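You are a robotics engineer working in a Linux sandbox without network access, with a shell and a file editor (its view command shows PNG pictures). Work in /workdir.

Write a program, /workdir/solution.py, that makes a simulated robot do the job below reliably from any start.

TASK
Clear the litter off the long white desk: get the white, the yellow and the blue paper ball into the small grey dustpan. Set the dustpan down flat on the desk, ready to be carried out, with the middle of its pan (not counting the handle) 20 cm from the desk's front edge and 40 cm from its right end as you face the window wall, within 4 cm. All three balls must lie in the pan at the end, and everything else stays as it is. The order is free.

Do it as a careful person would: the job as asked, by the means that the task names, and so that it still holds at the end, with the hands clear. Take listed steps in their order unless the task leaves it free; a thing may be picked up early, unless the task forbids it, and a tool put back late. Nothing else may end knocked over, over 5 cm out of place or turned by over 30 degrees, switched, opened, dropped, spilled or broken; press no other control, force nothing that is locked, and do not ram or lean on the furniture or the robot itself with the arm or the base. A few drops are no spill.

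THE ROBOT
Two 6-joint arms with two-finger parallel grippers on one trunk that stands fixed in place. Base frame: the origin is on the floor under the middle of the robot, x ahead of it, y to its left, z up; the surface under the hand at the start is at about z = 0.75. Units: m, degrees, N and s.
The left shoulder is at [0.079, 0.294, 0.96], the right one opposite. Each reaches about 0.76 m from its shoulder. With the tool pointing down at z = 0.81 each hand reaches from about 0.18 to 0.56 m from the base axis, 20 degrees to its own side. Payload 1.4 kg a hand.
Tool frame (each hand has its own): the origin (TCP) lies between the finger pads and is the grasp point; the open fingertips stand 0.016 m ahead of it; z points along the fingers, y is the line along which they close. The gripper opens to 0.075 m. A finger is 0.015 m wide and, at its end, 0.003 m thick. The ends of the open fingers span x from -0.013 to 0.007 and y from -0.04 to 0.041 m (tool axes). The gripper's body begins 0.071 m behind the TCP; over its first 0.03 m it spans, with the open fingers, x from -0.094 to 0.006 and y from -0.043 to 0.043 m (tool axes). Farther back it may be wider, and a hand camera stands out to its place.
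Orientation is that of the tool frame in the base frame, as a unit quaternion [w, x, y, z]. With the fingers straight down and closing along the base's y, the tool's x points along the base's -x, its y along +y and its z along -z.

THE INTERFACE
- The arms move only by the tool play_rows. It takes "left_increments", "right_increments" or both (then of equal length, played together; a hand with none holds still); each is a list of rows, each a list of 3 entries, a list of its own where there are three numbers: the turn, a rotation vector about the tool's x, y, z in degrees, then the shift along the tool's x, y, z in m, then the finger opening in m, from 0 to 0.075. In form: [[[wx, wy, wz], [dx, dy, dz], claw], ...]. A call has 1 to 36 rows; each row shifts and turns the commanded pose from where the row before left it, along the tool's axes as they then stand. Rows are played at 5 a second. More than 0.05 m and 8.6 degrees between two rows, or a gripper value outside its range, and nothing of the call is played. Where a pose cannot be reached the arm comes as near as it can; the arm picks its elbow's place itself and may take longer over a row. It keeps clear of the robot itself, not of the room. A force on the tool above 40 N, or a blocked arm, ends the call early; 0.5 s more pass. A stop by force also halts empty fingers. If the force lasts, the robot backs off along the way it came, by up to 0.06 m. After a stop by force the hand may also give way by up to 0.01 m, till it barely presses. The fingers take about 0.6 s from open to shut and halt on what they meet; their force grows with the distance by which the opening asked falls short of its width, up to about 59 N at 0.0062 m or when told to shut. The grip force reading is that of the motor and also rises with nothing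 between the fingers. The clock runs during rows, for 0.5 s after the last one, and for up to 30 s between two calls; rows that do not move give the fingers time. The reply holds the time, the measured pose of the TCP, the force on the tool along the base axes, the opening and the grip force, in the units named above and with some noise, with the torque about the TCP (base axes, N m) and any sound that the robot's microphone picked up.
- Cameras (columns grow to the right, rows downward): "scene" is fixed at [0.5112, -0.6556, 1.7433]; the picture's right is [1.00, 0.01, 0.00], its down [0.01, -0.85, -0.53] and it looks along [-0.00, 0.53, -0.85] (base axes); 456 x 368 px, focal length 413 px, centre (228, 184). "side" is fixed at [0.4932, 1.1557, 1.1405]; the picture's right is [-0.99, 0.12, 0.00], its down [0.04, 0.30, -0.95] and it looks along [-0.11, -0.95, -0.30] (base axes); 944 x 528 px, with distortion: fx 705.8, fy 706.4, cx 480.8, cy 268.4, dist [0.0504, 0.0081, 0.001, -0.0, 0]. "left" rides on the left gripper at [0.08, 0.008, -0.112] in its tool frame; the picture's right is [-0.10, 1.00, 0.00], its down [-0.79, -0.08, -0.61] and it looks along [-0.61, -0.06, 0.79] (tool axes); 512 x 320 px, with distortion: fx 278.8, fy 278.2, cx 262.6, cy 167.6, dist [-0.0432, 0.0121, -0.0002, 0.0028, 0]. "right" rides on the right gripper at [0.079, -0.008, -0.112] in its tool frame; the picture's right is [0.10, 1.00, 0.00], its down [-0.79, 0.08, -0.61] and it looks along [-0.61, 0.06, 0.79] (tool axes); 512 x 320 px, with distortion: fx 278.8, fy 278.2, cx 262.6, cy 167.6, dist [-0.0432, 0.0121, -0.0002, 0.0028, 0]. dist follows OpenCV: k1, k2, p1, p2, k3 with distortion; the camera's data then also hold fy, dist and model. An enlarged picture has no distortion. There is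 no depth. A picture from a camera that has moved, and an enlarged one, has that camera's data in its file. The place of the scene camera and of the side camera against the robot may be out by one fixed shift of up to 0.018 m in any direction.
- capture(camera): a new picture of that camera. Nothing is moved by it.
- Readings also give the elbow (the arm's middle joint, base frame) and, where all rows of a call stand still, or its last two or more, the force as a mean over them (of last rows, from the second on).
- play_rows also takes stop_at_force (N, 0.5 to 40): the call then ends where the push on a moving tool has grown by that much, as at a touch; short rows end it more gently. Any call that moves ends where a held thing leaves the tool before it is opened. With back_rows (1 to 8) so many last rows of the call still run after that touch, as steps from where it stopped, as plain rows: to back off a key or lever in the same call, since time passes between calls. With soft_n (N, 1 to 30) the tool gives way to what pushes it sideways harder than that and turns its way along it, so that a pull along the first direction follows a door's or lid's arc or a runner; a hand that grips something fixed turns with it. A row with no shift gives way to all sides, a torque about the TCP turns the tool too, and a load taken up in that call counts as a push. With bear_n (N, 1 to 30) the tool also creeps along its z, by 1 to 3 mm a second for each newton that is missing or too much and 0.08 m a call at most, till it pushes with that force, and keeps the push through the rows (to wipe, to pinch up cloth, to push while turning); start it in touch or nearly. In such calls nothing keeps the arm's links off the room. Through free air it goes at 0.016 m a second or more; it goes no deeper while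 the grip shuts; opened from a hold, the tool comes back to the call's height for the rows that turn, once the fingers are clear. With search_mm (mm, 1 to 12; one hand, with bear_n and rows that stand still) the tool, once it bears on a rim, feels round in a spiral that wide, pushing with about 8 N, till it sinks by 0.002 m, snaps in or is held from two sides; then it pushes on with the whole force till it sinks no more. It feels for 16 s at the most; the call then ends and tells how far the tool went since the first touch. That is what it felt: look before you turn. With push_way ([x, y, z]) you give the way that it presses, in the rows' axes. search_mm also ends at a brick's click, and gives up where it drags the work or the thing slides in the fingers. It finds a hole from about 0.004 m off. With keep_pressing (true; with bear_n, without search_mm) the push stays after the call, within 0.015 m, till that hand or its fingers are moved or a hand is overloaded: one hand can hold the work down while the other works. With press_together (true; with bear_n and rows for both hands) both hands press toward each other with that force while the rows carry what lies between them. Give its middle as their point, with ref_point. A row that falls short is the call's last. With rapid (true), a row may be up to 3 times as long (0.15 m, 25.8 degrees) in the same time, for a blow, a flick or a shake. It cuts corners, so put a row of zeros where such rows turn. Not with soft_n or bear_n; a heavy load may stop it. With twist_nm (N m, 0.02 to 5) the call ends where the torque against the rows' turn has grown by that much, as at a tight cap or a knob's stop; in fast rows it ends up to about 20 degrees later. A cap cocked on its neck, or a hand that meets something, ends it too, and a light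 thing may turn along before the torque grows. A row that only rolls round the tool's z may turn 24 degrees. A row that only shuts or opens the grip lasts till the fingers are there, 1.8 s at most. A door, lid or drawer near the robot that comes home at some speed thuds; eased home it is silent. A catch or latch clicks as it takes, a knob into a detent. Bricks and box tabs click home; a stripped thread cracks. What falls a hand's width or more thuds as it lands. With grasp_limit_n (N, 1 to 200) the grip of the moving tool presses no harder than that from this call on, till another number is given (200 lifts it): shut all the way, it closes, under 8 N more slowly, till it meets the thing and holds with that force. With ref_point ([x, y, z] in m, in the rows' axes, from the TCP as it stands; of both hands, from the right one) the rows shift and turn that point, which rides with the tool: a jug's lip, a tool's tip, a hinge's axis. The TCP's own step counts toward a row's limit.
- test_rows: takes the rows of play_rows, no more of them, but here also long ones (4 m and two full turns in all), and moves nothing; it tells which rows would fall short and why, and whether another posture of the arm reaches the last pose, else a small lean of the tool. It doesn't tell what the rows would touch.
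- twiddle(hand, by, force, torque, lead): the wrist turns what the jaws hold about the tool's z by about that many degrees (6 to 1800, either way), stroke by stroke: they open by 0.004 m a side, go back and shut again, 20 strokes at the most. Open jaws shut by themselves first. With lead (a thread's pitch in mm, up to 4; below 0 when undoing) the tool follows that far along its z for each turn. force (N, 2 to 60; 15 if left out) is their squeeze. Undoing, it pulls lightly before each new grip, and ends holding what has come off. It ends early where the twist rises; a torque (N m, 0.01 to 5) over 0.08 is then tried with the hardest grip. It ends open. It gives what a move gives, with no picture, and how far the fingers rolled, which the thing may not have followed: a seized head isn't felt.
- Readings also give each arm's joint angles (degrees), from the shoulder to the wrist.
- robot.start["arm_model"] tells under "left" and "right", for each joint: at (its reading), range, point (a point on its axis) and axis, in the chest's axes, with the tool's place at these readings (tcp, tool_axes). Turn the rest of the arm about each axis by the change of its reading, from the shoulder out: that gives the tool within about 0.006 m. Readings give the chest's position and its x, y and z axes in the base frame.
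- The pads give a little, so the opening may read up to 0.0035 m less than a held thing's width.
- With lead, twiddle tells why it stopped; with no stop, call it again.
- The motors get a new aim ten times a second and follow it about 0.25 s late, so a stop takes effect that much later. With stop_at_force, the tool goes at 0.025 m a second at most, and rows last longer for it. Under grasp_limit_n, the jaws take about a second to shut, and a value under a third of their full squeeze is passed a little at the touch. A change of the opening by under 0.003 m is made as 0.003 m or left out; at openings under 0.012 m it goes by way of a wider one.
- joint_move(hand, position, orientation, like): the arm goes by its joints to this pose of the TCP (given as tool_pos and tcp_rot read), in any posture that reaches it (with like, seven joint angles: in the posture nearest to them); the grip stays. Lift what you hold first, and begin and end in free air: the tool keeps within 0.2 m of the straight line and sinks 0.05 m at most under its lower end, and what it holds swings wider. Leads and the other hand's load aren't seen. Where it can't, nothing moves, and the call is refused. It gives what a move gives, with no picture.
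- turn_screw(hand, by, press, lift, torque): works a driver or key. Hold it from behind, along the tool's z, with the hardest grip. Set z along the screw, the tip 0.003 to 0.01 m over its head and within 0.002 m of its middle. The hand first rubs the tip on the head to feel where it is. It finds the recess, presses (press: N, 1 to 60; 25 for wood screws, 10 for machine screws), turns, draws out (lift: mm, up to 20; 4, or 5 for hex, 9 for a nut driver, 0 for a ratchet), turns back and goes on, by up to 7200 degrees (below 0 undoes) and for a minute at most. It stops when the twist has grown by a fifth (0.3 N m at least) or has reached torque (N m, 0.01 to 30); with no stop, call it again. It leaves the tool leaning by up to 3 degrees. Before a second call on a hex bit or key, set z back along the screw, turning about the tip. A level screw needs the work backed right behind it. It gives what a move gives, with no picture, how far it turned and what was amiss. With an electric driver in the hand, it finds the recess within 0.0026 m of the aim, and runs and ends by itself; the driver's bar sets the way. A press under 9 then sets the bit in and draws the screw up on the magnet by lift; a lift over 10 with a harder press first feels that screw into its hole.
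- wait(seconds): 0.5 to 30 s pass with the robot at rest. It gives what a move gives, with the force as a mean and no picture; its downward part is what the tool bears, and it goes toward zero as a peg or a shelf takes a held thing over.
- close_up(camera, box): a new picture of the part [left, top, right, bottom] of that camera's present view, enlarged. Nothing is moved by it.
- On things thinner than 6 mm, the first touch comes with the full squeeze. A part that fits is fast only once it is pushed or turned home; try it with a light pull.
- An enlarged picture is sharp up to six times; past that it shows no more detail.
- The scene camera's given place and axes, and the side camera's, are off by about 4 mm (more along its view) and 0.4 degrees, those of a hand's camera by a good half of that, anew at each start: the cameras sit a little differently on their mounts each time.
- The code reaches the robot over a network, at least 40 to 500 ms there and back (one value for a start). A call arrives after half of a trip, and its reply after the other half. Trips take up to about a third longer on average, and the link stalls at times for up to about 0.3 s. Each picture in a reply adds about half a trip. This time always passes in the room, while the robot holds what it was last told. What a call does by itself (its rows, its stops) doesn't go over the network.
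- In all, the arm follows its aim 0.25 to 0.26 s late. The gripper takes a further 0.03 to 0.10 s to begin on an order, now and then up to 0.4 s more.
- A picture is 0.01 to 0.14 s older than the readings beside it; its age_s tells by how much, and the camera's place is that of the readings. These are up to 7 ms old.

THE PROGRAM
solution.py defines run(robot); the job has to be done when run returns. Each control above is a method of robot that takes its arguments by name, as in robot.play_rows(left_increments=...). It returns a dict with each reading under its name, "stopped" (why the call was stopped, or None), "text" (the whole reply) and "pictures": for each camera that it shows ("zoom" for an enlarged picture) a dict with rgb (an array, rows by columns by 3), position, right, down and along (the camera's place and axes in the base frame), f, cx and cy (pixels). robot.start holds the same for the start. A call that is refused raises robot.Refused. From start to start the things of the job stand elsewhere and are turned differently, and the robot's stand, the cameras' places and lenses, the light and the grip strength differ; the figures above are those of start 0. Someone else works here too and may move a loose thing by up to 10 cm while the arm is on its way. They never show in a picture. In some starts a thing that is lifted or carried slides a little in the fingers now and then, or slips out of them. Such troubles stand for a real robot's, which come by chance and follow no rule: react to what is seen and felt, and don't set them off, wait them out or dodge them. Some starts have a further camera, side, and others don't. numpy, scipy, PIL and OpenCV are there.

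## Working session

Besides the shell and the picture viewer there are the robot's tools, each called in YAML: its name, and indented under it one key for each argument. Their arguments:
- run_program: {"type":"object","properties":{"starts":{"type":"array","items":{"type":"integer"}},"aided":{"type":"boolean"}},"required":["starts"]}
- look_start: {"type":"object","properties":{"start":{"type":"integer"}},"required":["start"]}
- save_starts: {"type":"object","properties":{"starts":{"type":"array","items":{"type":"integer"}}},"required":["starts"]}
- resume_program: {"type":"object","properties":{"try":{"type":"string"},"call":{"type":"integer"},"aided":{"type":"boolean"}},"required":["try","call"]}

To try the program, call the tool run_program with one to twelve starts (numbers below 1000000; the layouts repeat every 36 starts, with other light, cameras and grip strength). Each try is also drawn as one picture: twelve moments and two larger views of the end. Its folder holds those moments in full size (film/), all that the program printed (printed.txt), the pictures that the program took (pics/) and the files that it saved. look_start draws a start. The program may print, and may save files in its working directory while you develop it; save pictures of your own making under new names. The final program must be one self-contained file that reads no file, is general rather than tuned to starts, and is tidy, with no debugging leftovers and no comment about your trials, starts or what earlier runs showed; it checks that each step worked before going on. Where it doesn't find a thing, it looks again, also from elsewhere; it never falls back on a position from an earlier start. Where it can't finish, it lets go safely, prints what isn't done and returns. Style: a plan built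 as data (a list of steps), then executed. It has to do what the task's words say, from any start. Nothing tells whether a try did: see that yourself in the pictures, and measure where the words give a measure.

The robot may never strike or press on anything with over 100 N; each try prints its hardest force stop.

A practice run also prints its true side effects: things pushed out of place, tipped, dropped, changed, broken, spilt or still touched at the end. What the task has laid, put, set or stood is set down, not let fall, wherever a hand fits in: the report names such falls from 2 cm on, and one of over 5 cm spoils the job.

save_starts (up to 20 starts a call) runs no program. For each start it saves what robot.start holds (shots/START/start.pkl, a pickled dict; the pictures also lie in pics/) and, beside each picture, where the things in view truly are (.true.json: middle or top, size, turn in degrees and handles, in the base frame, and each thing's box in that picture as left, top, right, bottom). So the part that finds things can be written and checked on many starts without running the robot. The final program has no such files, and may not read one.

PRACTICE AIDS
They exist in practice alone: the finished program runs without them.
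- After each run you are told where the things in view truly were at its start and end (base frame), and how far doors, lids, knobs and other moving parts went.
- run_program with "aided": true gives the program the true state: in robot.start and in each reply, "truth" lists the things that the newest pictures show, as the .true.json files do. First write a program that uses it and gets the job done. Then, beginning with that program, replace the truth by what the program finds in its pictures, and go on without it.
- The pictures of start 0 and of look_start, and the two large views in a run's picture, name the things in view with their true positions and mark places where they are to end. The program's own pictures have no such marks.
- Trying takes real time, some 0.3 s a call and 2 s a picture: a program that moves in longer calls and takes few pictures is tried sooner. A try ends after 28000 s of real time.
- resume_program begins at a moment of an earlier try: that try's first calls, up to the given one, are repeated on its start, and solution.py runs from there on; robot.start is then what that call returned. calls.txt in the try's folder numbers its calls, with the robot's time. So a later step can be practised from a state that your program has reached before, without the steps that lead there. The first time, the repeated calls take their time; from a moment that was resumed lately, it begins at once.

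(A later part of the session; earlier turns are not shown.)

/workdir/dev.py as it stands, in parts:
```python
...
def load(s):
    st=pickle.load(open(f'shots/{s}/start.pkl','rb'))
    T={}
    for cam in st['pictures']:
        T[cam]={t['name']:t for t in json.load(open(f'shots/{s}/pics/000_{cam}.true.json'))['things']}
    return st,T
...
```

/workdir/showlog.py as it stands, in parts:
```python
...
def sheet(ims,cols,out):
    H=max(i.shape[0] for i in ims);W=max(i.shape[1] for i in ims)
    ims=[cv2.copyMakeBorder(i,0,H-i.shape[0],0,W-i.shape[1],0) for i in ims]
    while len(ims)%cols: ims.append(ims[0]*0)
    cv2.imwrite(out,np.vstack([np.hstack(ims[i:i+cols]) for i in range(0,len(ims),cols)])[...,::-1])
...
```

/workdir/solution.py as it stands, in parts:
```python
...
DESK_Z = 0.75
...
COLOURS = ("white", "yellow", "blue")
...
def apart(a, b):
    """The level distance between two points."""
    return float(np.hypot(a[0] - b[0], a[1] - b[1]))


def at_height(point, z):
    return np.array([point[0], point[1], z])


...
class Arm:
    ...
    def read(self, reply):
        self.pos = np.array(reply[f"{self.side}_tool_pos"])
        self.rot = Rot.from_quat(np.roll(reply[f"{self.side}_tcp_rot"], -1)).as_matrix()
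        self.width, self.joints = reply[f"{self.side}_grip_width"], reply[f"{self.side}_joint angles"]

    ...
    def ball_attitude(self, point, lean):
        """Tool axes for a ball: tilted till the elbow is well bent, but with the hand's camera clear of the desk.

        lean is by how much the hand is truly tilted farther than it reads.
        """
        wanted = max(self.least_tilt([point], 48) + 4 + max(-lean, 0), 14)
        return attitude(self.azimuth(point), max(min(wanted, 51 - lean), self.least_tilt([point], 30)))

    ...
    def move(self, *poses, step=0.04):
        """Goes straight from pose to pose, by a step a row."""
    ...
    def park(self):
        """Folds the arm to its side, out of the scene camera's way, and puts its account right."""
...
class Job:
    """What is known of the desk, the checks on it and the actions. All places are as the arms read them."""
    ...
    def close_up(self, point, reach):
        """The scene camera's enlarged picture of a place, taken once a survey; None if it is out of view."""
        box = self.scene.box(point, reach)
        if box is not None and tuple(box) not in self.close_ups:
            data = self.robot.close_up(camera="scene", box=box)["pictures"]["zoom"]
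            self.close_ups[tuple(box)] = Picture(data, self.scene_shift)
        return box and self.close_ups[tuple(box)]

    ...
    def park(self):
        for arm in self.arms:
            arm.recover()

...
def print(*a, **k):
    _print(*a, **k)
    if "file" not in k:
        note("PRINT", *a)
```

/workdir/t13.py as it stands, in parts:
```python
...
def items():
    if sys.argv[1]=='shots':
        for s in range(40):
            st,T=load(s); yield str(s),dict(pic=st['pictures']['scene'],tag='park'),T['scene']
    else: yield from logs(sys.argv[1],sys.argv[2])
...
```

```bash
cd /workdir; sed -n 150,260p runs/011_start28/notes.txt; cat runs/011_start0/notes.txt; cat build.py; ls runs/011_start28/pics | head -100
```

```text
  in pan white 0.82 0.59 [ 57 -58  20]
  in pan yellow 0.98 0.21 [13 22 20]
pan off [ 6 -1  0]
== put the blue ball into the dustpan
 seek blue 0.71 [663 143 766]
 seek blue 0.71 [663 143 766]
 seek blue 0.71 [663 143 766]
 seek blue 0.72 [733 115 766]
 seek blue 0.72 [733 115 766]
 seek blue 0.72 [733 115 766]
 seek blue 0.72 [733 115 766]
 seek blue 0.72 [733 115 766]
  view 0.98 [724 108 764] lean 0.6 miss 0.2 tilt 55 [ 3 -2  7]
  view 0.96 [681 114 767] lean -2.9 miss 1.8 tilt 55 [ 2 -3  7]
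  view 0.88 [677 114 771] lean -2.9 miss 1.9 tilt 53 [ 0  1 -7]
   settle [ 1 -1  2] [-1  1 -8] [54. 80. -5.]
  view 0.98 [674 118 772] lean -2.6 miss 1.5 tilt 51 [ 2 -2 10]
PRINT Setback: stopped in row 5 (left hand): the force on the tool passed its limit at 40 N (the readings are from after the stop); the commanded pose is now the measured one
corner [ 197 -543  750] [ 0.003 -0.023] [0.65 0.02]
pan 0.86 [ 404 -172  750] 90.5
  in pan white 0.82 0.60 [ 57 -59  20]
  in pan yellow 0.98 0.22 [13 22 20]
pan off [ 6 -1  0]
== put the blue ball into the dustpan
 seek blue 0.71 [663 143 766]
 seek blue 0.71 [663 143 766]
 seek blue 0.71 [663 143 766]
 seek blue 0.72 [733 115 766]
 seek blue 0.72 [733 115 766]
 seek blue 0.72 [733 115 766]
 seek blue 0.72 [733 115 766]
 seek blue 0.72 [733 115 766]
  view 0.99 [724 106 764] lean 0.6 miss 0.2 tilt 55 [2 1 7]
  view 0.97 [692 109 764] lean -2.4 miss 1.6 tilt 55 [ 0 -4  7]
   moving [2 0 0]
  view 0.78 [683 113 769] lean -2.4 miss 1.4 tilt 53 [-3  1 -9]
   settle [3 0 4] [ 0  3 -6] [55. 80. -8.]
  view 1.00 [682 115 770] lean -1.9 miss 1.1 tilt 53 [ 4 -3 10]
PRINT Setback: stopped in row 3 (left hand): the force on the tool passed its limit at 40 N (the readings are from after the stop); the commanded pose is now the measured one
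corner [ 197 -543  750] [ 0.003 -0.023] [0.65 0.02]
pan 0.86 [ 404 -172  750] 90.5
  in pan white 0.80 0.58 [ 57 -58  20]
  in pan yellow 0.98 0.22 [13 22 20]
pan off [ 6 -1  0]
pan off [ 6 -1  0]
PRINT Not done: put the blue ball into the dustpan
   reach ['row 1 (row 1: joint 4 at its end (1 is at the shoulder); short by 0.028 m and 0.0 degrees)']
corner [ 206 -495  750] [ 0.003 -0.003] [0.57 0.41]
pan 0.80 [558 -93 750] 5.5
 seek white 0.89 [495 180 766]
 seek yellow 0.99 [623  92 766]
 seek blue 0.98 [641 199 766]
pan off [161   3   0]
== set the dustpan at its place
 handle 0.58 [-14 -16   0] -6.0 tilt 0
 handle 0.65 [-10 -17   0] -4.0 tilt 0
   settle [1 0 2] [ 1 -1 -3] [43. 79. 58.]
   settle [2 0 0] [ 1 -1 -5] [47. 82. 50.]
 handle width 22 [ 3  0 40]
   settle [-3  1  0] [ 4 -5  1] [ 30. 111.  40.]
   down [ 3  0 -7] 40
pan 0.80 [ 398 -124  750] 90.0
pan off [ 0 -1  0]
== put the white ball into the dustpan
 seek white 0.88 [485 163 766]
  view 0.97 [474 169 765] lean 0.4 miss 0.1 tilt 13 [ 0  1 -3]
  view 0.98 [479 175 761] lean 0.6 miss 1.0 tilt 14 [-3  0  2]
  view 0.97 [481 173 758] lean 0.7 miss 0.5 tilt 14 [-3  1  3]
   settle [0 0 0] [ 3 -1 -3] [40. 90. 36.]
  view 0.91 [481 173 758] lean 0.6 miss 0.0 tilt 14 [-4  1  3]
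   settle [ 0 -1  6] [  4   0 -22] [47. 88. 32.]
 ball width 39
 pan at gate 0.78 [0 1 0] [-2  2  2]
   settle [ 3 -2  5] [ 0  0 -5] [58. 61. 35.]
   down [ -1   0 -31] 24
PRINT Setback: stopped in row 6 (left hand): the held thing left the tool; the commanded pose is now the measured one
   down [ 4 -5 -1] 22
pan 0.80 [ 396 -124  750] 90.0
  in pan white 0.89 0.32 [ 27 -39  20]
pan off [-1 -1  0]
== put the blue ball into the dustpan
 seek blue 0.98 [631 182 766]
  view 0.98 [623 182 765] lean 0.4 miss 0.1 tilt 35 [2 1 7]
  view 0.99 [629 186 762] lean 0.7 miss 0.7 tilt 34 [-2 -1  3]
  view 0.98 [632 185 761] lean 0.9 miss 0.3 tilt 34 [-1  0  3]
   settle [0 0 1] [ 1  0 -3] [53. 71. 23.]
  view 0.99 [632 187 760] lean 0.7 miss 0.4 tilt 33 [ 0 -1  4]
   settle [ 1 -1  4] [ -2   3 -17] [64. 60. 24.]
 ball width 22
 pan at gate 0.78 [2 0 0] [1 0 4]
   settle [-1  0  0] [ 0  0 -5] [58. 60. 40.]
   down [  1  -3 -27] 23
   down [ 1 -1 -1] 22
pan 0.80 [ 396 -126  750] 90.0
  in pan white 0.92 0.32 [ 27 -38  20]
  in pan blue 0.97 0.18 [-13  33  20]
pan off [-2 -3  0]
== put the yellow ball into the dustpan
 seek yellow 0.99 [613  75 766]
  view 0.99 [603  77 764] lean 0.5 miss 0.2 tilt 39 [1 0 7]
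  view 0.98 [610  80 760] lean 0.6 miss 0.8 tilt 38 [-4  0  2]
  view 0.99 [613  78 760] lean 0.9 miss 0.3 tilt 38 [-2  1  3]
   settle [ 2 -2  1] [ 2 -1 -3] [53. 74. 17.]
  view 0.99 [614  81 759] lean 0.6 miss 0.4 tilt 37 [ 0 -1  4]
   settle [ 2 -1  4] [ -7   5 -19] [63. 65. 14.]
 ball width 25
 pan at gate 0.80 [0 0 0] [2 0 4]
   settle [-1  0  0] [ 1 -1 -3] [51. 71. 43.]
   down [  2  -3 -26] 24
   down [ 0  0 -1] 23
pan 0.81 [ 396 -124  750] 90.0
  in pan white 0.93 0.35 [ 26 -39  20]
  in pan yellow 0.97 0.26 [30 72 20]
  in pan blue 0.98 0.27 [-15  33  20]
pan off [-2 -2  0]
pan off [-2 -2  0]
PRINT Done.
import sys
s=open('src.py').read()
if len(sys.argv)>1 and sys.argv[1]=='final':
    s=''.join(l for l in s.splitlines(True) if '#DBG' not in l)
else:
    s+='''

def mm(v):
    return np.round(np.asarray(v) * 1000).astype(int)


def note(*a):
    with open("notes.txt", "a") as f:
        print(*a, file=f)


_print = print


def print(*a, **k):
    _print(*a, **k)
    if "file" not in k:
        note("PRINT", *a)
'''
open('solution.py','w').write(s)
000_left.json
000_left.png
000_right.json
000_right.png
000_scene.json
000_scene.png
000_side.json
000_side.png
008_scene.json
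008_scene.png
010_right.json
010_right.png
013_right.json
013_right.png
018_zoom.json
018_zoom.png
019_zoom.json
019_zoom.png
022_right.json
022_right.png
024_right.json
024_right.png
043_scene.json
043_scene.png
044_zoom.json
044_zoom.png
045_zoom.json
045_zoom.png
049_left.json
049_left.png
051_left.json
051_left.png
054_left.json
054_left.png
057_left.json
057_left.png
068_scene.json
068_scene.png
078_scene.json
078_scene.png
079_zoom.json
079_zoom.png
080_zoom.json
080_zoom.png
084_left.json
084_left.png
086_left.json
086_left.png
089_left.json
089_left.png
093_left.json
093_left.png
107_scene.json
107_scene.png
108_zoom.json
108_zoom.png
109_zoom.json
109_zoom.png
113_left.json
113_left.png
115_left.json
115_left.png
117_left.json
117_left.png
122_left.json
122_left.png
134_scene.json
134_scene.png
135_zoom.json
135_zoom.png
136_zoom.json
136_zoom.png
139_left.json
139_left.png
142_left.json
142_left.png
144_left.json
144_left.png
147_left.json
147_left.png
157_scene.json
157_scene.png
167_scene.json
167_scene.png
168_zoom.json
168_zoom.png
169_zoom.json
169_zoom.png
172_left.json
172_left.png
174_left.json
174_left.png
177_left.json
177_left.png
180_left.json
180_left.png
192_scene.json
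192_scene.png
193_zoom.json
193_zoom.png
```

```bash
cd /workdir; sed -n 78,165p runs/011_start28/calls.txt | cut -c1-200; cat dev.py; cat showlog.py; cat grid.py
```

```text
78 142.9 s play_rows
79 144.3 s play_rows
80 148.9 s play_rows
81 150.4 s play_rows
82 152.5 s play_rows
83 154.0 s play_rows
84 157.5 s play_rows
85 158.6 s joint_move
86 158.9 s capture
87 160.4 s close_up
88 162.4 s close_up
89 166.9 s play_rows
90 168.3 s play_rows
91 168.7 s capture
92 171.0 s play_rows
93 171.4 s capture
94 173.5 s play_rows
95 173.9 s capture
96 176.6 s play_rows
97 177.9 s play_rows
98 179.3 s play_rows
99 179.7 s capture
100 181.8 s play_rows
101 183.2 s play_rows
102 184.5 s play_rows
103 185.8 s play_rows
104 190.5 s play_rows
105 192.0 s play_rows
106 194.5 s play_rows
107 195.9 s play_rows
108 199.4 s play_rows
109 200.5 s joint_move
110 200.8 s capture
111 202.5 s close_up
112 204.4 s close_up
113 208.9 s play_rows
114 210.4 s play_rows
115 210.8 s capture
116 213.1 s play_rows
117 213.4 s capture
118 215.4 s play_rows
119 215.8 s capture
120 218.5 s play_rows
121 219.9 s play_rows
122 220.4 s capture
123 222.9 s play_rows
124 224.5 s play_rows
125 225.8 s play_rows
126 227.1 s play_rows
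127 231.6 s play_rows
128 233.8 s play_rows
129 236.8 s play_rows
130 237.1 s capture
131 240.9 s play_rows
132 242.3 s play_rows
133 245.2 s play_rows
134 246.7 s play_rows
135 248.8 s play_rows
136 250.3 s play_rows
137 254.6 s play_rows
138 255.8 s joint_move
139 256.1 s capture
140 257.6 s close_up
141 259.4 s close_up
142 264.4 s play_rows
143 266.3 s play_rows
144 266.7 s capture
145 269.0 s play_rows
146 269.3 s capture
147 271.3 s play_rows
148 271.6 s capture
149 274.7 s play_rows
150 276.0 s play_rows
151 276.4 s capture
152 278.6 s play_rows
153 279.9 s play_rows
154 281.1 s play_rows
155 282.5 s play_rows
156 287.4 s play_rows
157 288.8 s play_rows
158 291.2 s play_rows
159 292.7 s play_rows
160 296.4 s play_rows
161 297.4 s joint_move
162 297.8 s capture
163 299.2 s close_up
164 301.1 s close_up
165 305.8 s play_rows
import json,pickle,glob,os,sys
import numpy as np, cv2
np.set_printoptions(precision=4,suppress=True,linewidth=170)
def load(s):
    st=pickle.load(open(f'shots/{s}/start.pkl','rb'))
    T={}
    for cam in st['pictures']:
        T[cam]={t['name']:t for t in json.load(open(f'shots/{s}/pics/000_{cam}.true.json'))['things']}
    return st,T
def loadpic(path):
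    p=json.load(open(path.replace('.png','.json')))
    p={k:(np.array(v) if isinstance(v,list) else v) for k,v in p.items()}
    p['rgb']=cv2.imread(path)[...,::-1].copy()
    return p
def project(p,X):
    X=np.atleast_2d(np.asarray(X,float))-p['position']
    R=np.array([p['right'],p['down'],p['along']])
    c=X@R.T
    x,y=c[:,0]/c[:,2],c[:,1]/c[:,2]
    if 'dist' in p:
        k1,k2,p1,p2,k3=p['dist']; r2=x*x+y*y; g=1+k1*r2+k2*r2**2+k3*r2**3
        x,y=x*g+2*p1*x*y+p2*(r2+2*x*x), y*g+p1*(r2+2*y*y)+2*p2*x*y
    return np.c_[p['f']*x+p['cx'],p.get('fy',p['f'])*y+p['cy']]
def rays(p,uv):
    uv=np.atleast_2d(np.asarray(uv,float))
    K=np.array([[p['f'],0,p['cx']],[0,p.get('fy',p['f']),p['cy']],[0,0,1.]])
    n=cv2.undistortPoints(uv[:,None,:],K,np.array(p.get('dist',np.zeros(5)),float))[:,0]
    d=n[:,:1]*p['right']+n[:,1:]*p['down']+p['along']
    return d/np.linalg.norm(d,axis=1,keepdims=True)
def onplane(p,uv,z):
    d=rays(p,uv); return p['position']+d*((z-p['position'][2])/d[:,2:])
def logs(pat,tag):
    import re
    for r in sorted(glob.glob(pat)):
        if not os.path.exists(r+'/log.pkl'): continue
        L=pickle.load(open(r+'/log.pkl','rb'));T={}
        for e in L:
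            T={**T,**e.get('truth',{})}
            if re.search(tag,e['tag']): yield r.split('/')[-1].replace('_start','/'),e,T
import pickle,sys,cv2,numpy as np,re
def sheet(ims,cols,out):
    H=max(i.shape[0] for i in ims);W=max(i.shape[1] for i in ims)
    ims=[cv2.copyMakeBorder(i,0,H-i.shape[0],0,W-i.shape[1],0) for i in ims]
    while len(ims)%cols: ims.append(ims[0]*0)
    cv2.imwrite(out,np.vstack([np.hstack(ims[i:i+cols]) for i in range(0,len(ims),cols)])[...,::-1])
if __name__=='__main__':
    pat,cols,sc=sys.argv[1],int(sys.argv[2]),float(sys.argv[3]);ims=[]
    for run in sys.argv[4:]:
        for e in pickle.load(open(f'{run}/log.pkl','rb')):
            if re.search(pat,e['tag']):
                im=e['pic']['rgb']; k=sc*512/max(512,im.shape[1]); im=cv2.resize(im,None,fx=k,fy=k,interpolation=cv2.INTER_AREA); cv2.putText(im,run.split('start')[-1]+' '+e['tag'],(3,12),0,0.45,(255,0,0),1); ims.append(im)
    sheet(ims,cols,'/tmp/a.png')
import sys,cv2,numpy as np,os
out=sys.argv[1];cols=int(sys.argv[2]);sc=float(sys.argv[3]);ims=[]
for f in sys.argv[4:]:
    im=cv2.imread(f); im=cv2.resize(im,None,fx=sc,fy=sc,interpolation=cv2.INTER_AREA)
    cv2.putText(im,f.replace('runs/','').replace('/pics/',' ').replace('.png','')[-26:],(3,12),0,0.4,(0,0,255),1); ims.append(im)
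H=max(i.shape[0] for i in ims);W=max(i.shape[1] for i in ims)
ims=[cv2.copyMakeBorder(i,0,H-i.shape[0],0,W-i.shape[1],0) for i in ims]
while len(ims)%cols: ims.append(ims[0]*0)
cv2.imwrite(out,np.vstack([np.hstack(ims[i:i+cols]) for i in range(0,len(ims),cols)]))
```

View /workdir/runs/011_start28/film.png

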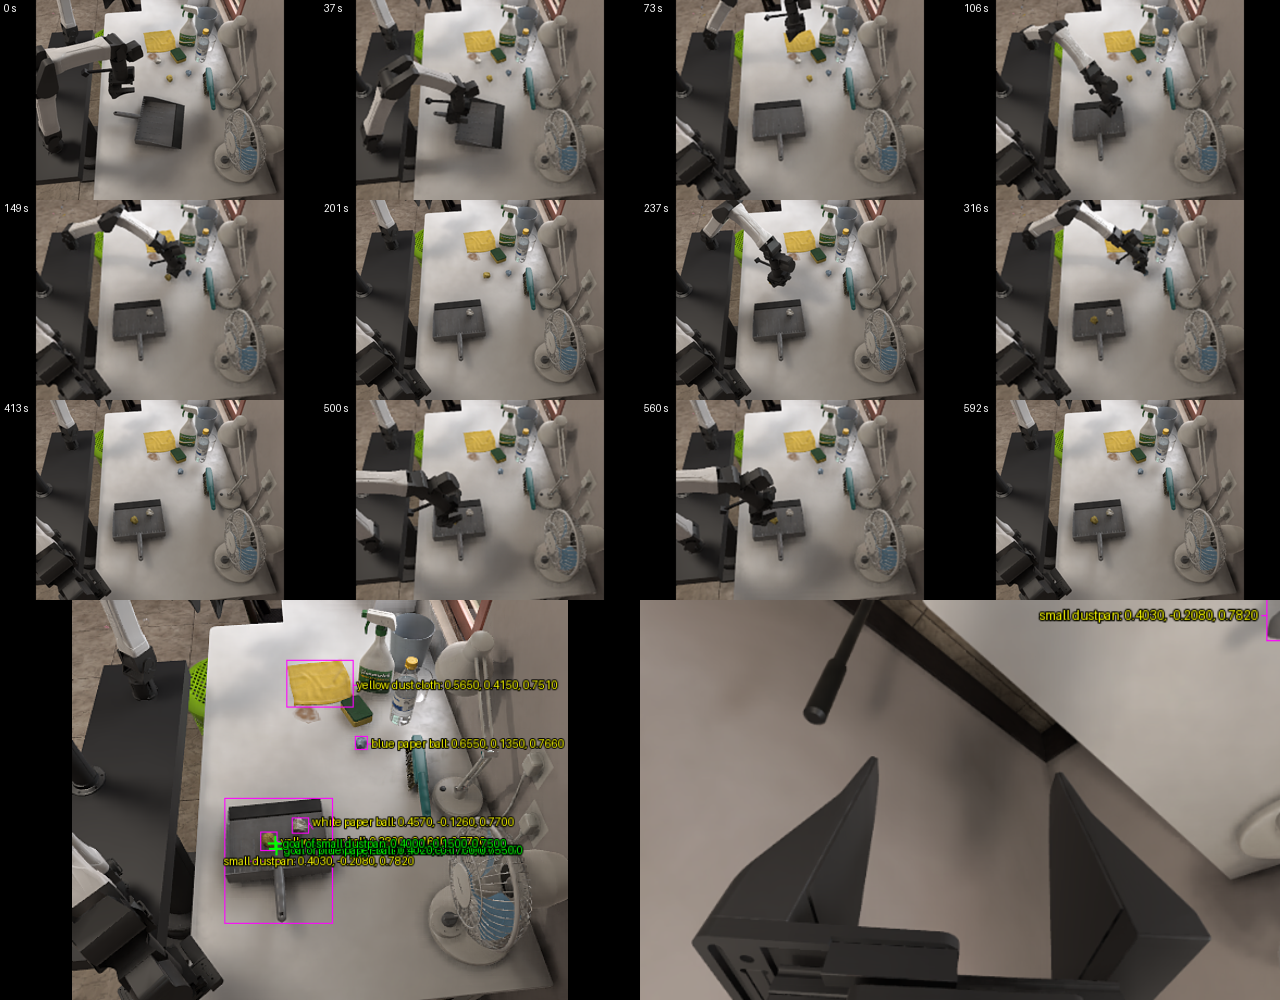

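```bash
cd /workdir; cat > diag1.py <<'E'
import numpy as np, pickle
def run(robot):
    s=robot.start
    print({k:v for k,v in s.items() if k.startswith('left')})
    out=[]
    def shots(tag):
        r=robot.capture(camera='left')
        print(tag,[ (t['name'],t.get('middle',t.get('top'))) for t in r.get('truth',[]) if 'ball' in t['name']] if isinstance(r.get('truth'),list) else r.get('truth'))
        robot.close_up(camera='scene',box=[250,70,350,150])
        try: robot.close_up(camera='side',box=[270,180,480,300])
        except Exception as e: print(e)
    shots('before')
    r=robot.play_rows(left_increments=[[[0,0,0],[0,0,0],0.0]]*2,grasp_limit_n=15)
    print({k:v for k,v in r.items() if k.startswith('left')})
    shots('after')
E
cp diag1.py solution.py
```

```text
(no output)
```

resume_program:
  try: "runs/011_start28"
  call: 103

```text
start 28: the program ran to its end; ended at 194 s after 7 calls; force stops 1, the hardest at 40 N; side effects: none; picture: runs/012_start28/film.png
truly, at the start (base frame, m): white paper ball middle [0.532, 0.23, 0.766], turned 133.0 degrees; dustpan top [0.488, -0.175, 0.755], turned -13.0 degrees; yellow paper ball middle [0.586, 0.089, 0.766], turned -79.0 degrees; blue paper ball middle [0.7, 0.119, 0.766], turned 113.0 degrees; small dustpan middle [0.451, -0.167, 0.782], turned -13.0 degrees; long desk top top [0.57, 0.03, 0.75], turned -90.0 degrees; yellow dust cloth middle [0.565, 0.415, 0.751], its own corners [[0.461, 0.504, 0.751], [0.474, 0.317, 0.751], [0.66, 0.335, 0.758], [0.649, 0.519, 0.751]], 96% lying open; spray cleaner trigger middle [0.696, 0.378, 0.975], turned to -0.0 degrees (shut 0.0, open 20.0)
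truly, at the end (base frame, m): white paper ball middle [0.457, -0.126, 0.77], turned 121.0 degrees; dustpan top [0.402, -0.17, 0.755], turned 91.0 degrees; yellow paper ball middle [0.574, 0.114, 0.766], turned -11.0 degrees; blue paper ball middle [0.7, 0.119, 0.766], turned 113.0 degrees; small dustpan middle [0.403, -0.208, 0.782], turned 91.0 degrees; long desk top top [0.57, 0.03, 0.75], turned -90.0 degrees; sponge middle [0.66, 0.26, 0.766]; hand brush middle [0.785, -0.03, 0.789], turned 82.0 degrees; water bottle middle [0.79, 0.23, 0.856], turned -90.0 degrees; spray cleaner middle [0.73, 0.365, 0.885], turned -20.0 degrees; lid middle [0.79, 0.23, 0.96], turned -90.0 degrees; yellow dust cloth middle [0.565, 0.415, 0.751], its own corners [[0.461, 0.504, 0.751], [0.474, 0.317, 0.751], [0.66, 0.335, 0.758], [0.649, 0.519, 0.751]], 96% lying open; tumbler middle [0.85, 0.31, 0.796], turned -90.0 degrees; desk lamp middle [0.88, 0.02, 0.948], turned 180.0 degrees; spray cleaner trigger middle [0.696, 0.378, 0.975], turned to -0.0 degrees (shut 0.0, open 20.0); blue chest top drawer middle [0.65, 0.422, 0.534], slid to 0.0 (shut 0.0, open 0.28)
truly, parts that move: spray cleaner trigger turns from 0 (shut) to 20 (open) degrees: -0 at the start, -0 to -0 on the way, -0 at the end; desk fan speed dial turns from 0 (shut) to 120 (open) degrees: 0 at the start, 0 to 0 on the way, 0 at the end; desk fan vanes turns from 0 (shut) to 180 (open) degrees: 0 at the start, 0 to 0 on the way, 0 at the end; blue chest top drawer slides from 0 (shut) to 280 (open) mm: 0 at the start, 0 to 0 on the way, 0 at the end
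{'left_tool_pos': [0.5932, 0.0837, 0.7753], 'left_tcp_rot': [0.25, 0.181, 0.95, -0.046], 'left_contact_force': [-13.1, 5.1, 14.1], 'left_wrist_torque': [0.33, 0.14, 0.21], 'left_grip_width': 0.0603, 'left_finger_force': 0.1, 'left_joint angles': [22.2, 62.8, 0.0, 58.1, 29.7, 90.4, 0.5], 'left_elbow': [0.2959, 0.2042, 1.081], "left joints allow a turn about the tool's z of": [120.0, -120.0]}
before None
{'left_tool_pos': [0.6063, 0.0979, 0.7747], 'left_tcp_rot': [0.266, 0.175, 0.948, -0.021], 'left_contact_force': [-1.1, 2.9, 14.7], 'left_mean force': [-7.71, 3.74, 13.65], 'left_wrist_torque': [0.17, 0.26, 0.07], 'left_grip_width': 0.0, 'left_finger_force': 37.5, 'left_joint angles': [21.3, 63.5, 0.0, 57.5, 28.2, 93.2, -0.5], 'left_elbow': [0.2991, 0.2072, 1.0779], "left joints allow a turn about the tool's z of": [120.0, -120.0]}
after None
```

resume_program:
  try: "runs/011_start28"
  call: 155

```text
start 28: the program ran to its end; ended at 291 s after 7 calls; force stops 0; side effects: none; picture: runs/013_start28/film.png
truly, at the start (base frame, m): white paper ball middle [0.532, 0.23, 0.766], turned 133.0 degrees; dustpan top [0.488, -0.175, 0.755], turned -13.0 degrees; yellow paper ball middle [0.586, 0.089, 0.766], turned -79.0 degrees; blue paper ball middle [0.7, 0.119, 0.766], turned 113.0 degrees; small dustpan middle [0.451, -0.167, 0.782], turned -13.0 degrees; long desk top top [0.57, 0.03, 0.75], turned -90.0 degrees; yellow dust cloth middle [0.565, 0.415, 0.751], its own corners [[0.461, 0.504, 0.751], [0.474, 0.317, 0.751], [0.66, 0.335, 0.758], [0.649, 0.519, 0.751]], 96% lying open; spray cleaner trigger middle [0.696, 0.378, 0.975], turned to -0.0 degrees (shut 0.0, open 20.0)
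truly, at the end (base frame, m): white paper ball middle [0.457, -0.126, 0.77], turned 121.0 degrees; dustpan top [0.402, -0.17, 0.755], turned 91.0 degrees; yellow paper ball middle [0.38, -0.161, 0.77], turned -61.0 degrees; blue paper ball middle [0.669, 0.129, 0.765], turned 89.0 degrees; small dustpan middle [0.403, -0.208, 0.782], turned 91.0 degrees; long desk top top [0.57, 0.03, 0.75], turned -90.0 degrees; hand brush middle [0.785, -0.03, 0.789], turned 82.0 degrees; water bottle middle [0.79, 0.23, 0.856], turned -90.0 degrees; sponge middle [0.66, 0.26, 0.766]; desk lamp middle [0.88, 0.02, 0.948], turned 180.0 degrees; tumbler middle [0.85, 0.31, 0.796], turned -90.0 degrees; lid middle [0.79, 0.23, 0.96], turned -90.0 degrees; spray cleaner middle [0.73, 0.365, 0.885], turned -20.0 degrees; spray cleaner trigger middle [0.696, 0.378, 0.975], turned to -0.0 degrees (shut 0.0, open 20.0); yellow dust cloth middle [0.565, 0.415, 0.751], its own corners [[0.461, 0.504, 0.751], [0.474, 0.317, 0.751], [0.66, 0.335, 0.758], [0.649, 0.519, 0.751]], 96% lying open; desk lamp cord middle [0.943, -0.164, 0.837]
truly, parts that move: spray cleaner trigger turns from 0 (shut) to 20 (open) degrees: -0 at the start, -0 to -0 on the way, -0 at the end; blue chest top drawer slides from 0 (shut) to 280 (open) mm: 0 at the start, 0 to 0 on the way, 0 at the end; desk fan speed dial turns from 0 (shut) to 120 (open) degrees: 0 at the start, 0 to 0 on the way, 0 at the end
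{'left_tool_pos': [0.7225, 0.1024, 0.7837], 'left_tcp_rot': [0.468, 0.124, 0.873, -0.067], 'left_contact_force': [5.8, -1.4, 3.1], 'left_wrist_torque': [0.1, 0.14, 0.08], 'left_grip_width': 0.0599, 'left_finger_force': 0.1, 'left_joint angles': [16.7, 74.8, 0.0, 46.5, 2.3, 90.4, 0.3], 'left_elbow': [0.3229, 0.2212, 1.029], "left joints allow a turn about the tool's z of": [120.0, -120.0]}
before None
{'left_tool_pos': [0.7227, 0.1057, 0.7821], 'left_tcp_rot': [0.473, 0.124, 0.87, -0.059], 'left_contact_force': [-4.7, 2.2, 3.3], 'left_mean force': [-1.96, 0.79, 2.71], 'left_wrist_torque': [0.05, -0.04, 0.05], 'left_grip_width': 0.001, 'left_finger_force': 0.0, 'left_joint angles': [16.6, 74.4, 0.0, 48.0, 0.6, 91.1, -0.2], 'left_elbow': [0.3231, 0.2222, 1.0309], "left joints allow a turn about the tool's z of": [120.0, -120.0]}
after None
```

```bash
cd /workdir; ls runs/012_start28/pics runs/013_start28/pics; python - <<'E'
import glob,cv2
from showlog import sheet
ims=[]
for r in ('012','013'):
    for f in sorted(glob.glob(f'runs/{r}_start28/pics/*.png')):
        if '/000_' in f: continue
        im=cv2.imread(f)[...,::-1]; k=480/im.shape[1]; im=cv2.resize(im,None,fx=k,fy=k,interpolation=cv2.INTER_AREA); cv2.putText(im,f[5:],(3,12),0,0.45,(255,0,0),1); ims.append(im)
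print(len(ims))
sheet(ims,3,'/tmp/a.png')
E
```

```text
runs/012_start28/pics:
129_left.json
129_left.png
131_zoom.json
131_zoom.png
132_zoom.json
132_zoom.png
134_left.json
134_left.png
135_zoom.json
135_zoom.png
136_zoom.json
136_zoom.png

runs/013_start28/pics:
190_left.json
190_left.png
191_zoom.json
191_zoom.png
192_zoom.json
192_zoom.png
194_left.json
194_left.png
196_zoom.json
196_zoom.png
197_zoom.json
197_zoom.png
12
```

View /tmp/a.png

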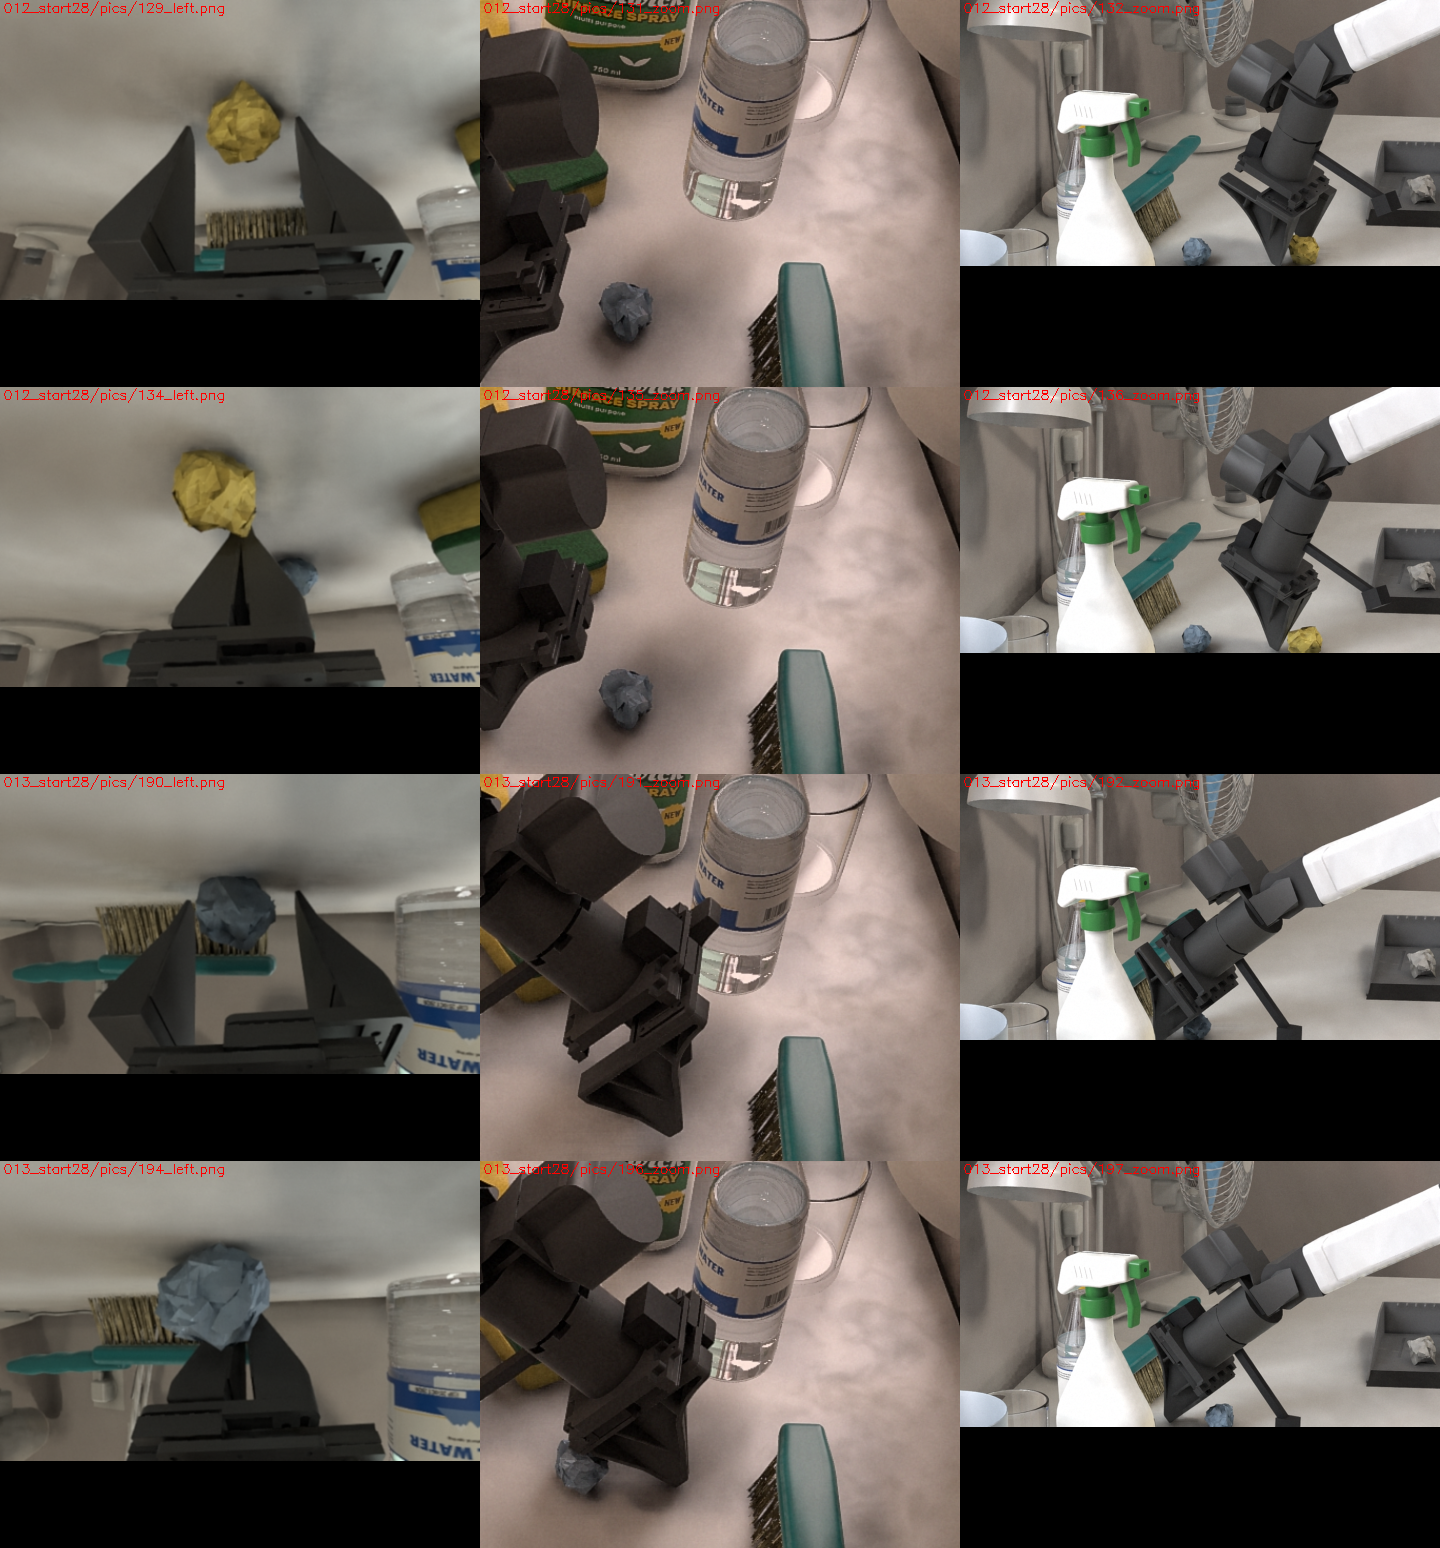

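```bash
cd /workdir; cat > exp_tail.py <<'E'

import pickle
def run(robot):
    job = Job(robot)
    job.park()
    T = {t['name']: t for t in robot.capture(camera="scene")['truth']}
    balls = {c: np.array(T[c + ' paper ball']['middle']) for c in COLOURS if c + ' paper ball' in T}
    arm = job.left
    colour = max(balls, key=lambda c: apart(balls[c], arm.base))
    ball = balls[colour]
    rot, arm.opening = arm.ball_attitude(ball, -2.0), 0.061
    arm.move((at_height(ball - 0.19 * rot[:, 2], DESK_Z + 0.19), rot), step=0.048)
    L = []
    def rec(tag):
        arm.read(robot.wait(seconds=0.5))
        r = robot.capture(camera='left')
        L.append(dict(tag=tag, pos=arm.pos, rot=arm.rot, aim=arm.aim, joints=arm.joints, width=arm.width, pic=r['pictures']['left'], colour=colour,
                      truth={t['name']: t for t in r['truth']}, balls=balls))
    mid = np.array([0, 0, -0.10])
    for name, axis, seq in (('y', [0, 1, 0], [0, 20, 40, 30, 20, 0, -20, -40, -30, -20, 0]),
                            ('x', [1, 0, 0], [-20, -40, -20, 0, 20, 0]),
                            ('z', [0, 0, 1], [-30, -60, -30, 0, 25, 50, 25, 0])):
        for v in seq:
            arm.move((ball + rot @ (mid + np.array(axis) * v / 1000), rot), step=0.02)
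            rec(f'{name}{v}')
    pickle.dump(L, open('log.pkl', 'wb'))
E
python build.py; cat exp_tail.py >> solution.py; python -c "import ast;ast.parse(open('solution.py').read())"
```

```text
(no output)
```

run_program:
  starts: [28,0,6,32]
  aided: true

```text
start 28: the program crashed; ended at 11 s after 7 calls; force stops 0; side effects: none; picture: runs/014_start28/film.png
truly, at the start (base frame, m): white paper ball middle [0.532, 0.23, 0.766], turned 133.0 degrees; dustpan top [0.488, -0.175, 0.755], turned -13.0 degrees; yellow paper ball middle [0.586, 0.089, 0.766], turned -79.0 degrees; blue paper ball middle [0.7, 0.119, 0.766], turned 113.0 degrees; small dustpan middle [0.451, -0.167, 0.782], turned -13.0 degrees; long desk top top [0.57, 0.03, 0.75], turned -90.0 degrees; yellow dust cloth middle [0.565, 0.415, 0.751], its own corners [[0.461, 0.504, 0.751], [0.474, 0.317, 0.751], [0.66, 0.335, 0.758], [0.649, 0.519, 0.751]], 96% lying open; spray cleaner trigger middle [0.696, 0.378, 0.975], turned to -0.0 degrees (shut 0.0, open 20.0)
truly, at the end (base frame, m): white paper ball middle [0.532, 0.23, 0.766], turned 133.0 degrees; dustpan top [0.488, -0.175, 0.755], turned -13.0 degrees; yellow paper ball middle [0.586, 0.089, 0.766], turned -79.0 degrees; blue paper ball middle [0.7, 0.119, 0.766], turned 113.0 degrees; small dustpan middle [0.451, -0.167, 0.782], turned -13.0 degrees; long desk top top [0.57, 0.03, 0.75], turned -90.0 degrees; yellow dust cloth middle [0.565, 0.415, 0.751], its own corners [[0.461, 0.504, 0.751], [0.474, 0.317, 0.751], [0.66, 0.335, 0.758], [0.649, 0.519, 0.751]], 96% lying open
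truly, parts that move: spray cleaner trigger turns from 0 (shut) to 20 (open) degrees: -0 at the start, -0 to -0 on the way, -0 at the end
Traceback (most recent call last):
  File "solution.py", line 767, in run
    balls = {c: np.array(T[c + ' paper ball']['middle']) for c in COLOURS if c + ' paper ball' in T}
                         ~~~~~~~~~~~~~~~~~~~~^^^^^^^^^^
KeyError: 'middle'

start 0: the program crashed; ended at 9 s after 7 calls; force stops 0; side effects: none; picture: runs/014_start0/film.png
truly, at the start (base frame, m): white paper ball middle [0.48, 0.173, 0.766], turned 51.0 degrees; dustpan top [0.549, -0.102, 0.755], turned 6.0 degrees; yellow paper ball middle [0.611, 0.077, 0.766], turned -23.0 degrees; blue paper ball middle [0.628, 0.182, 0.766], turned 180.0 degrees; small dustpan middle [0.511, -0.106, 0.782], turned 6.0 degrees; long desk top top [0.57, 0.08, 0.75], turned -90.0 degrees; sponge middle [0.66, 0.31, 0.766]; yellow dust cloth middle [0.565, 0.465, 0.751], its own corners [[0.461, 0.554, 0.751], [0.474, 0.367, 0.751], [0.66, 0.385, 0.758], [0.649, 0.569, 0.751]], 96% lying open; spray cleaner trigger middle [0.696, 0.427, 0.975], turned to -0.0 degrees (shut 0.0, open 20.0)
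truly, at the end (base frame, m): white paper ball middle [0.48, 0.173, 0.766], turned 51.0 degrees; dustpan top [0.549, -0.102, 0.755], turned 6.0 degrees; yellow paper ball middle [0.611, 0.077, 0.766], turned -23.0 degrees; blue paper ball middle [0.628, 0.182, 0.766], turned 180.0 degrees; small dustpan middle [0.511, -0.106, 0.782], turned 6.0 degrees; long desk top top [0.57, 0.08, 0.75], turned -90.0 degrees; yellow dust cloth middle [0.565, 0.465, 0.751], its own corners [[0.461, 0.554, 0.751], [0.474, 0.367, 0.751], [0.66, 0.385, 0.758], [0.649, 0.569, 0.751]], 96% lying open
truly, parts that move: spray cleaner trigger turns from 0 (shut) to 20 (open) degrees: -0 at the start, -0 to -0 on the way, -0 at the end
Traceback (most recent call last):
  File "solution.py", line 767, in run
    balls = {c: np.array(T[c + ' paper ball']['middle']) for c in COLOURS if c + ' paper ball' in T}
                         ~~~~~~~~~~~~~~~~~~~~^^^^^^^^^^
KeyError: 'middle'

start 6: the program crashed; ended at 9 s after 7 calls; force stops 0; side effects: none; picture: runs/014_start6/film.png
truly, at the start (base frame, m): white paper ball middle [0.549, 0.049, 0.766], turned 116.0 degrees; dustpan top [0.552, -0.181, 0.755], turned 94.0 degrees; yellow paper ball middle [0.667, 0.023, 0.766], turned -116.0 degrees; blue paper ball middle [0.69, 0.101, 0.766], turned -65.0 degrees; small dustpan middle [0.555, -0.219, 0.782], turned 94.0 degrees; long desk top top [0.57, -0.02, 0.75], turned -90.0 degrees; sponge middle [0.66, 0.21, 0.766]; yellow dust cloth middle [0.565, 0.365, 0.751], its own corners [[0.461, 0.454, 0.751], [0.474, 0.267, 0.751], [0.66, 0.285, 0.758], [0.649, 0.469, 0.751]], 96% lying open; spray cleaner trigger middle [0.696, 0.327, 0.975], turned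 to -0.0 degrees (shut 0.0, open 20.0)
truly, at the end (base frame, m): white paper ball middle [0.549, 0.049, 0.766], turned 116.0 degrees; dustpan top [0.552, -0.181, 0.755], turned 94.0 degrees; yellow paper ball middle [0.667, 0.023, 0.766], turned -116.0 degrees; blue paper ball middle [0.69, 0.101, 0.766], turned -65.0 degrees; small dustpan middle [0.555, -0.219, 0.782], turned 94.0 degrees; long desk top top [0.57, -0.02, 0.75], turned -90.0 degrees; yellow dust cloth middle [0.565, 0.365, 0.751], its own corners [[0.461, 0.454, 0.751], [0.474, 0.267, 0.751], [0.66, 0.285, 0.758], [0.649, 0.469, 0.751]], 96% lying open
truly, parts that move: spray cleaner trigger turns from 0 (shut) to 20 (open) degrees: -0 at the start, -0 to -0 on the way, -0 at the end
Traceback (most recent call last):
  File "solution.py", line 767, in run
    balls = {c: np.array(T[c + ' paper ball']['middle']) for c in COLOURS if c + ' paper ball' in T}
                         ~~~~~~~~~~~~~~~~~~~~^^^^^^^^^^
KeyError: 'middle'

start 32: the program crashed; ended at 8 s after 7 calls; force stops 0; side effects: none; picture: runs/014_start32/film.png
truly, at the start (base frame, m): white paper ball middle [0.587, 0.207, 0.766], turned 41.0 degrees; dustpan top [0.66, -0.142, 0.755], turned 90.0 degrees; yellow paper ball middle [0.656, 0.034, 0.766], turned 12.0 degrees; blue paper ball middle [0.721, 0.141, 0.766], turned -40.0 degrees; small dustpan middle [0.66, -0.18, 0.782], turned 90.0 degrees; long desk top top [0.62, 0.03, 0.75], turned -90.0 degrees; yellow dust cloth middle [0.615, 0.415, 0.751], its own corners [[0.511, 0.504, 0.751], [0.524, 0.317, 0.751], [0.71, 0.335, 0.758], [0.699, 0.519, 0.751]], 96% lying open
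truly, at the end (base frame, m): white paper ball middle [0.587, 0.207, 0.766], turned 41.0 degrees; dustpan top [0.66, -0.142, 0.755], turned 90.0 degrees; yellow paper ball middle [0.656, 0.034, 0.766], turned 12.0 degrees; blue paper ball middle [0.721, 0.141, 0.766], turned -40.0 degrees; small dustpan middle [0.66, -0.18, 0.782], turned 90.0 degrees; long desk top top [0.62, 0.03, 0.75], turned -90.0 degrees
Traceback (most recent call last):
  File "solution.py", line 767, in run
    balls = {c: np.array(T[c + ' paper ball']['middle']) for c in COLOURS if c + ' paper ball' in T}
                         ~~~~~~~~~~~~~~~~~~~~^^^^^^^^^^
KeyError: 'middle'
```

```bash
cd /workdir; python - <<'E'
import json
d=json.load(open('shots/0/pics/000_scene.true.json'))
print(d['things'][0])
E
sed -i "s/\['middle'\]/['pos']/" exp_tail.py; grep -n "truth" *.py | head
```

```text
{'name': 'white paper ball', 'centre': [0.48, 0.173, 0.766], 'size': [0.044, 0.037, 0.032], 'yaw': 51.0, 'tilt': 3, 'foot_top_z': [0.749, 0.783], 'box': [217, 114, 231, 125]}
dev.py:38:            T={**T,**e.get('truth',{})}
diag1.py:8:        print(tag,[ (t['name'],t.get('middle',t.get('top'))) for t in r.get('truth',[]) if 'ball' in t['name']] if isinstance(r.get('truth'),list) else r.get('truth'))
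exp1.py:14:    T={t['name']:t for t in r['truth']}
exp2.py:14:            extra={a:b for a,b in r.items() if not a.startswith(('left_','right_','chest','truth','pictures','text','clock','stopped')) and 'allow a turn' not in a}
exp2.py:56:    LOG.append(dict(tag=tag,cam=cam,pic=p,truth={t['name']:t for t in r['truth']},pos=arm and arm.pos,rot=arm and arm.rot,q=arm and arm.last[arm.side+'_joint angles'],width=arm and arm.width))
exp2.py:57:    return LOG[-1]['truth']
exp3.py:14:            extra={a:b for a,b in r.items() if not a.startswith(('left_','right_','chest','truth','pictures','text','clock','stopped')) and 'allow a turn' not in a}
exp3.py:56:    LOG.append(dict(tag=tag,cam=cam,pic=p,truth={t['name']:t for t in r['truth']},pos=arm and arm.pos,rot=arm and arm.rot,q=arm and arm.last[arm.side+'_joint angles'],width=arm and arm.width))
exp3.py:57:    return LOG[-1]['truth']
exp_tail.py:6:    T = {t['name']: t for t in robot.capture(camera="scene")['truth']}
```

```bash
cd /workdir; sed -i "s/\['pos'\]/['centre']/" exp_tail.py; python build.py; cat exp_tail.py >> solution.py; grep -n centre exp_tail.py
```

```text
7:    balls = {c: np.array(T[c + ' paper ball']['centre']) for c in COLOURS if c + ' paper ball' in T}
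```

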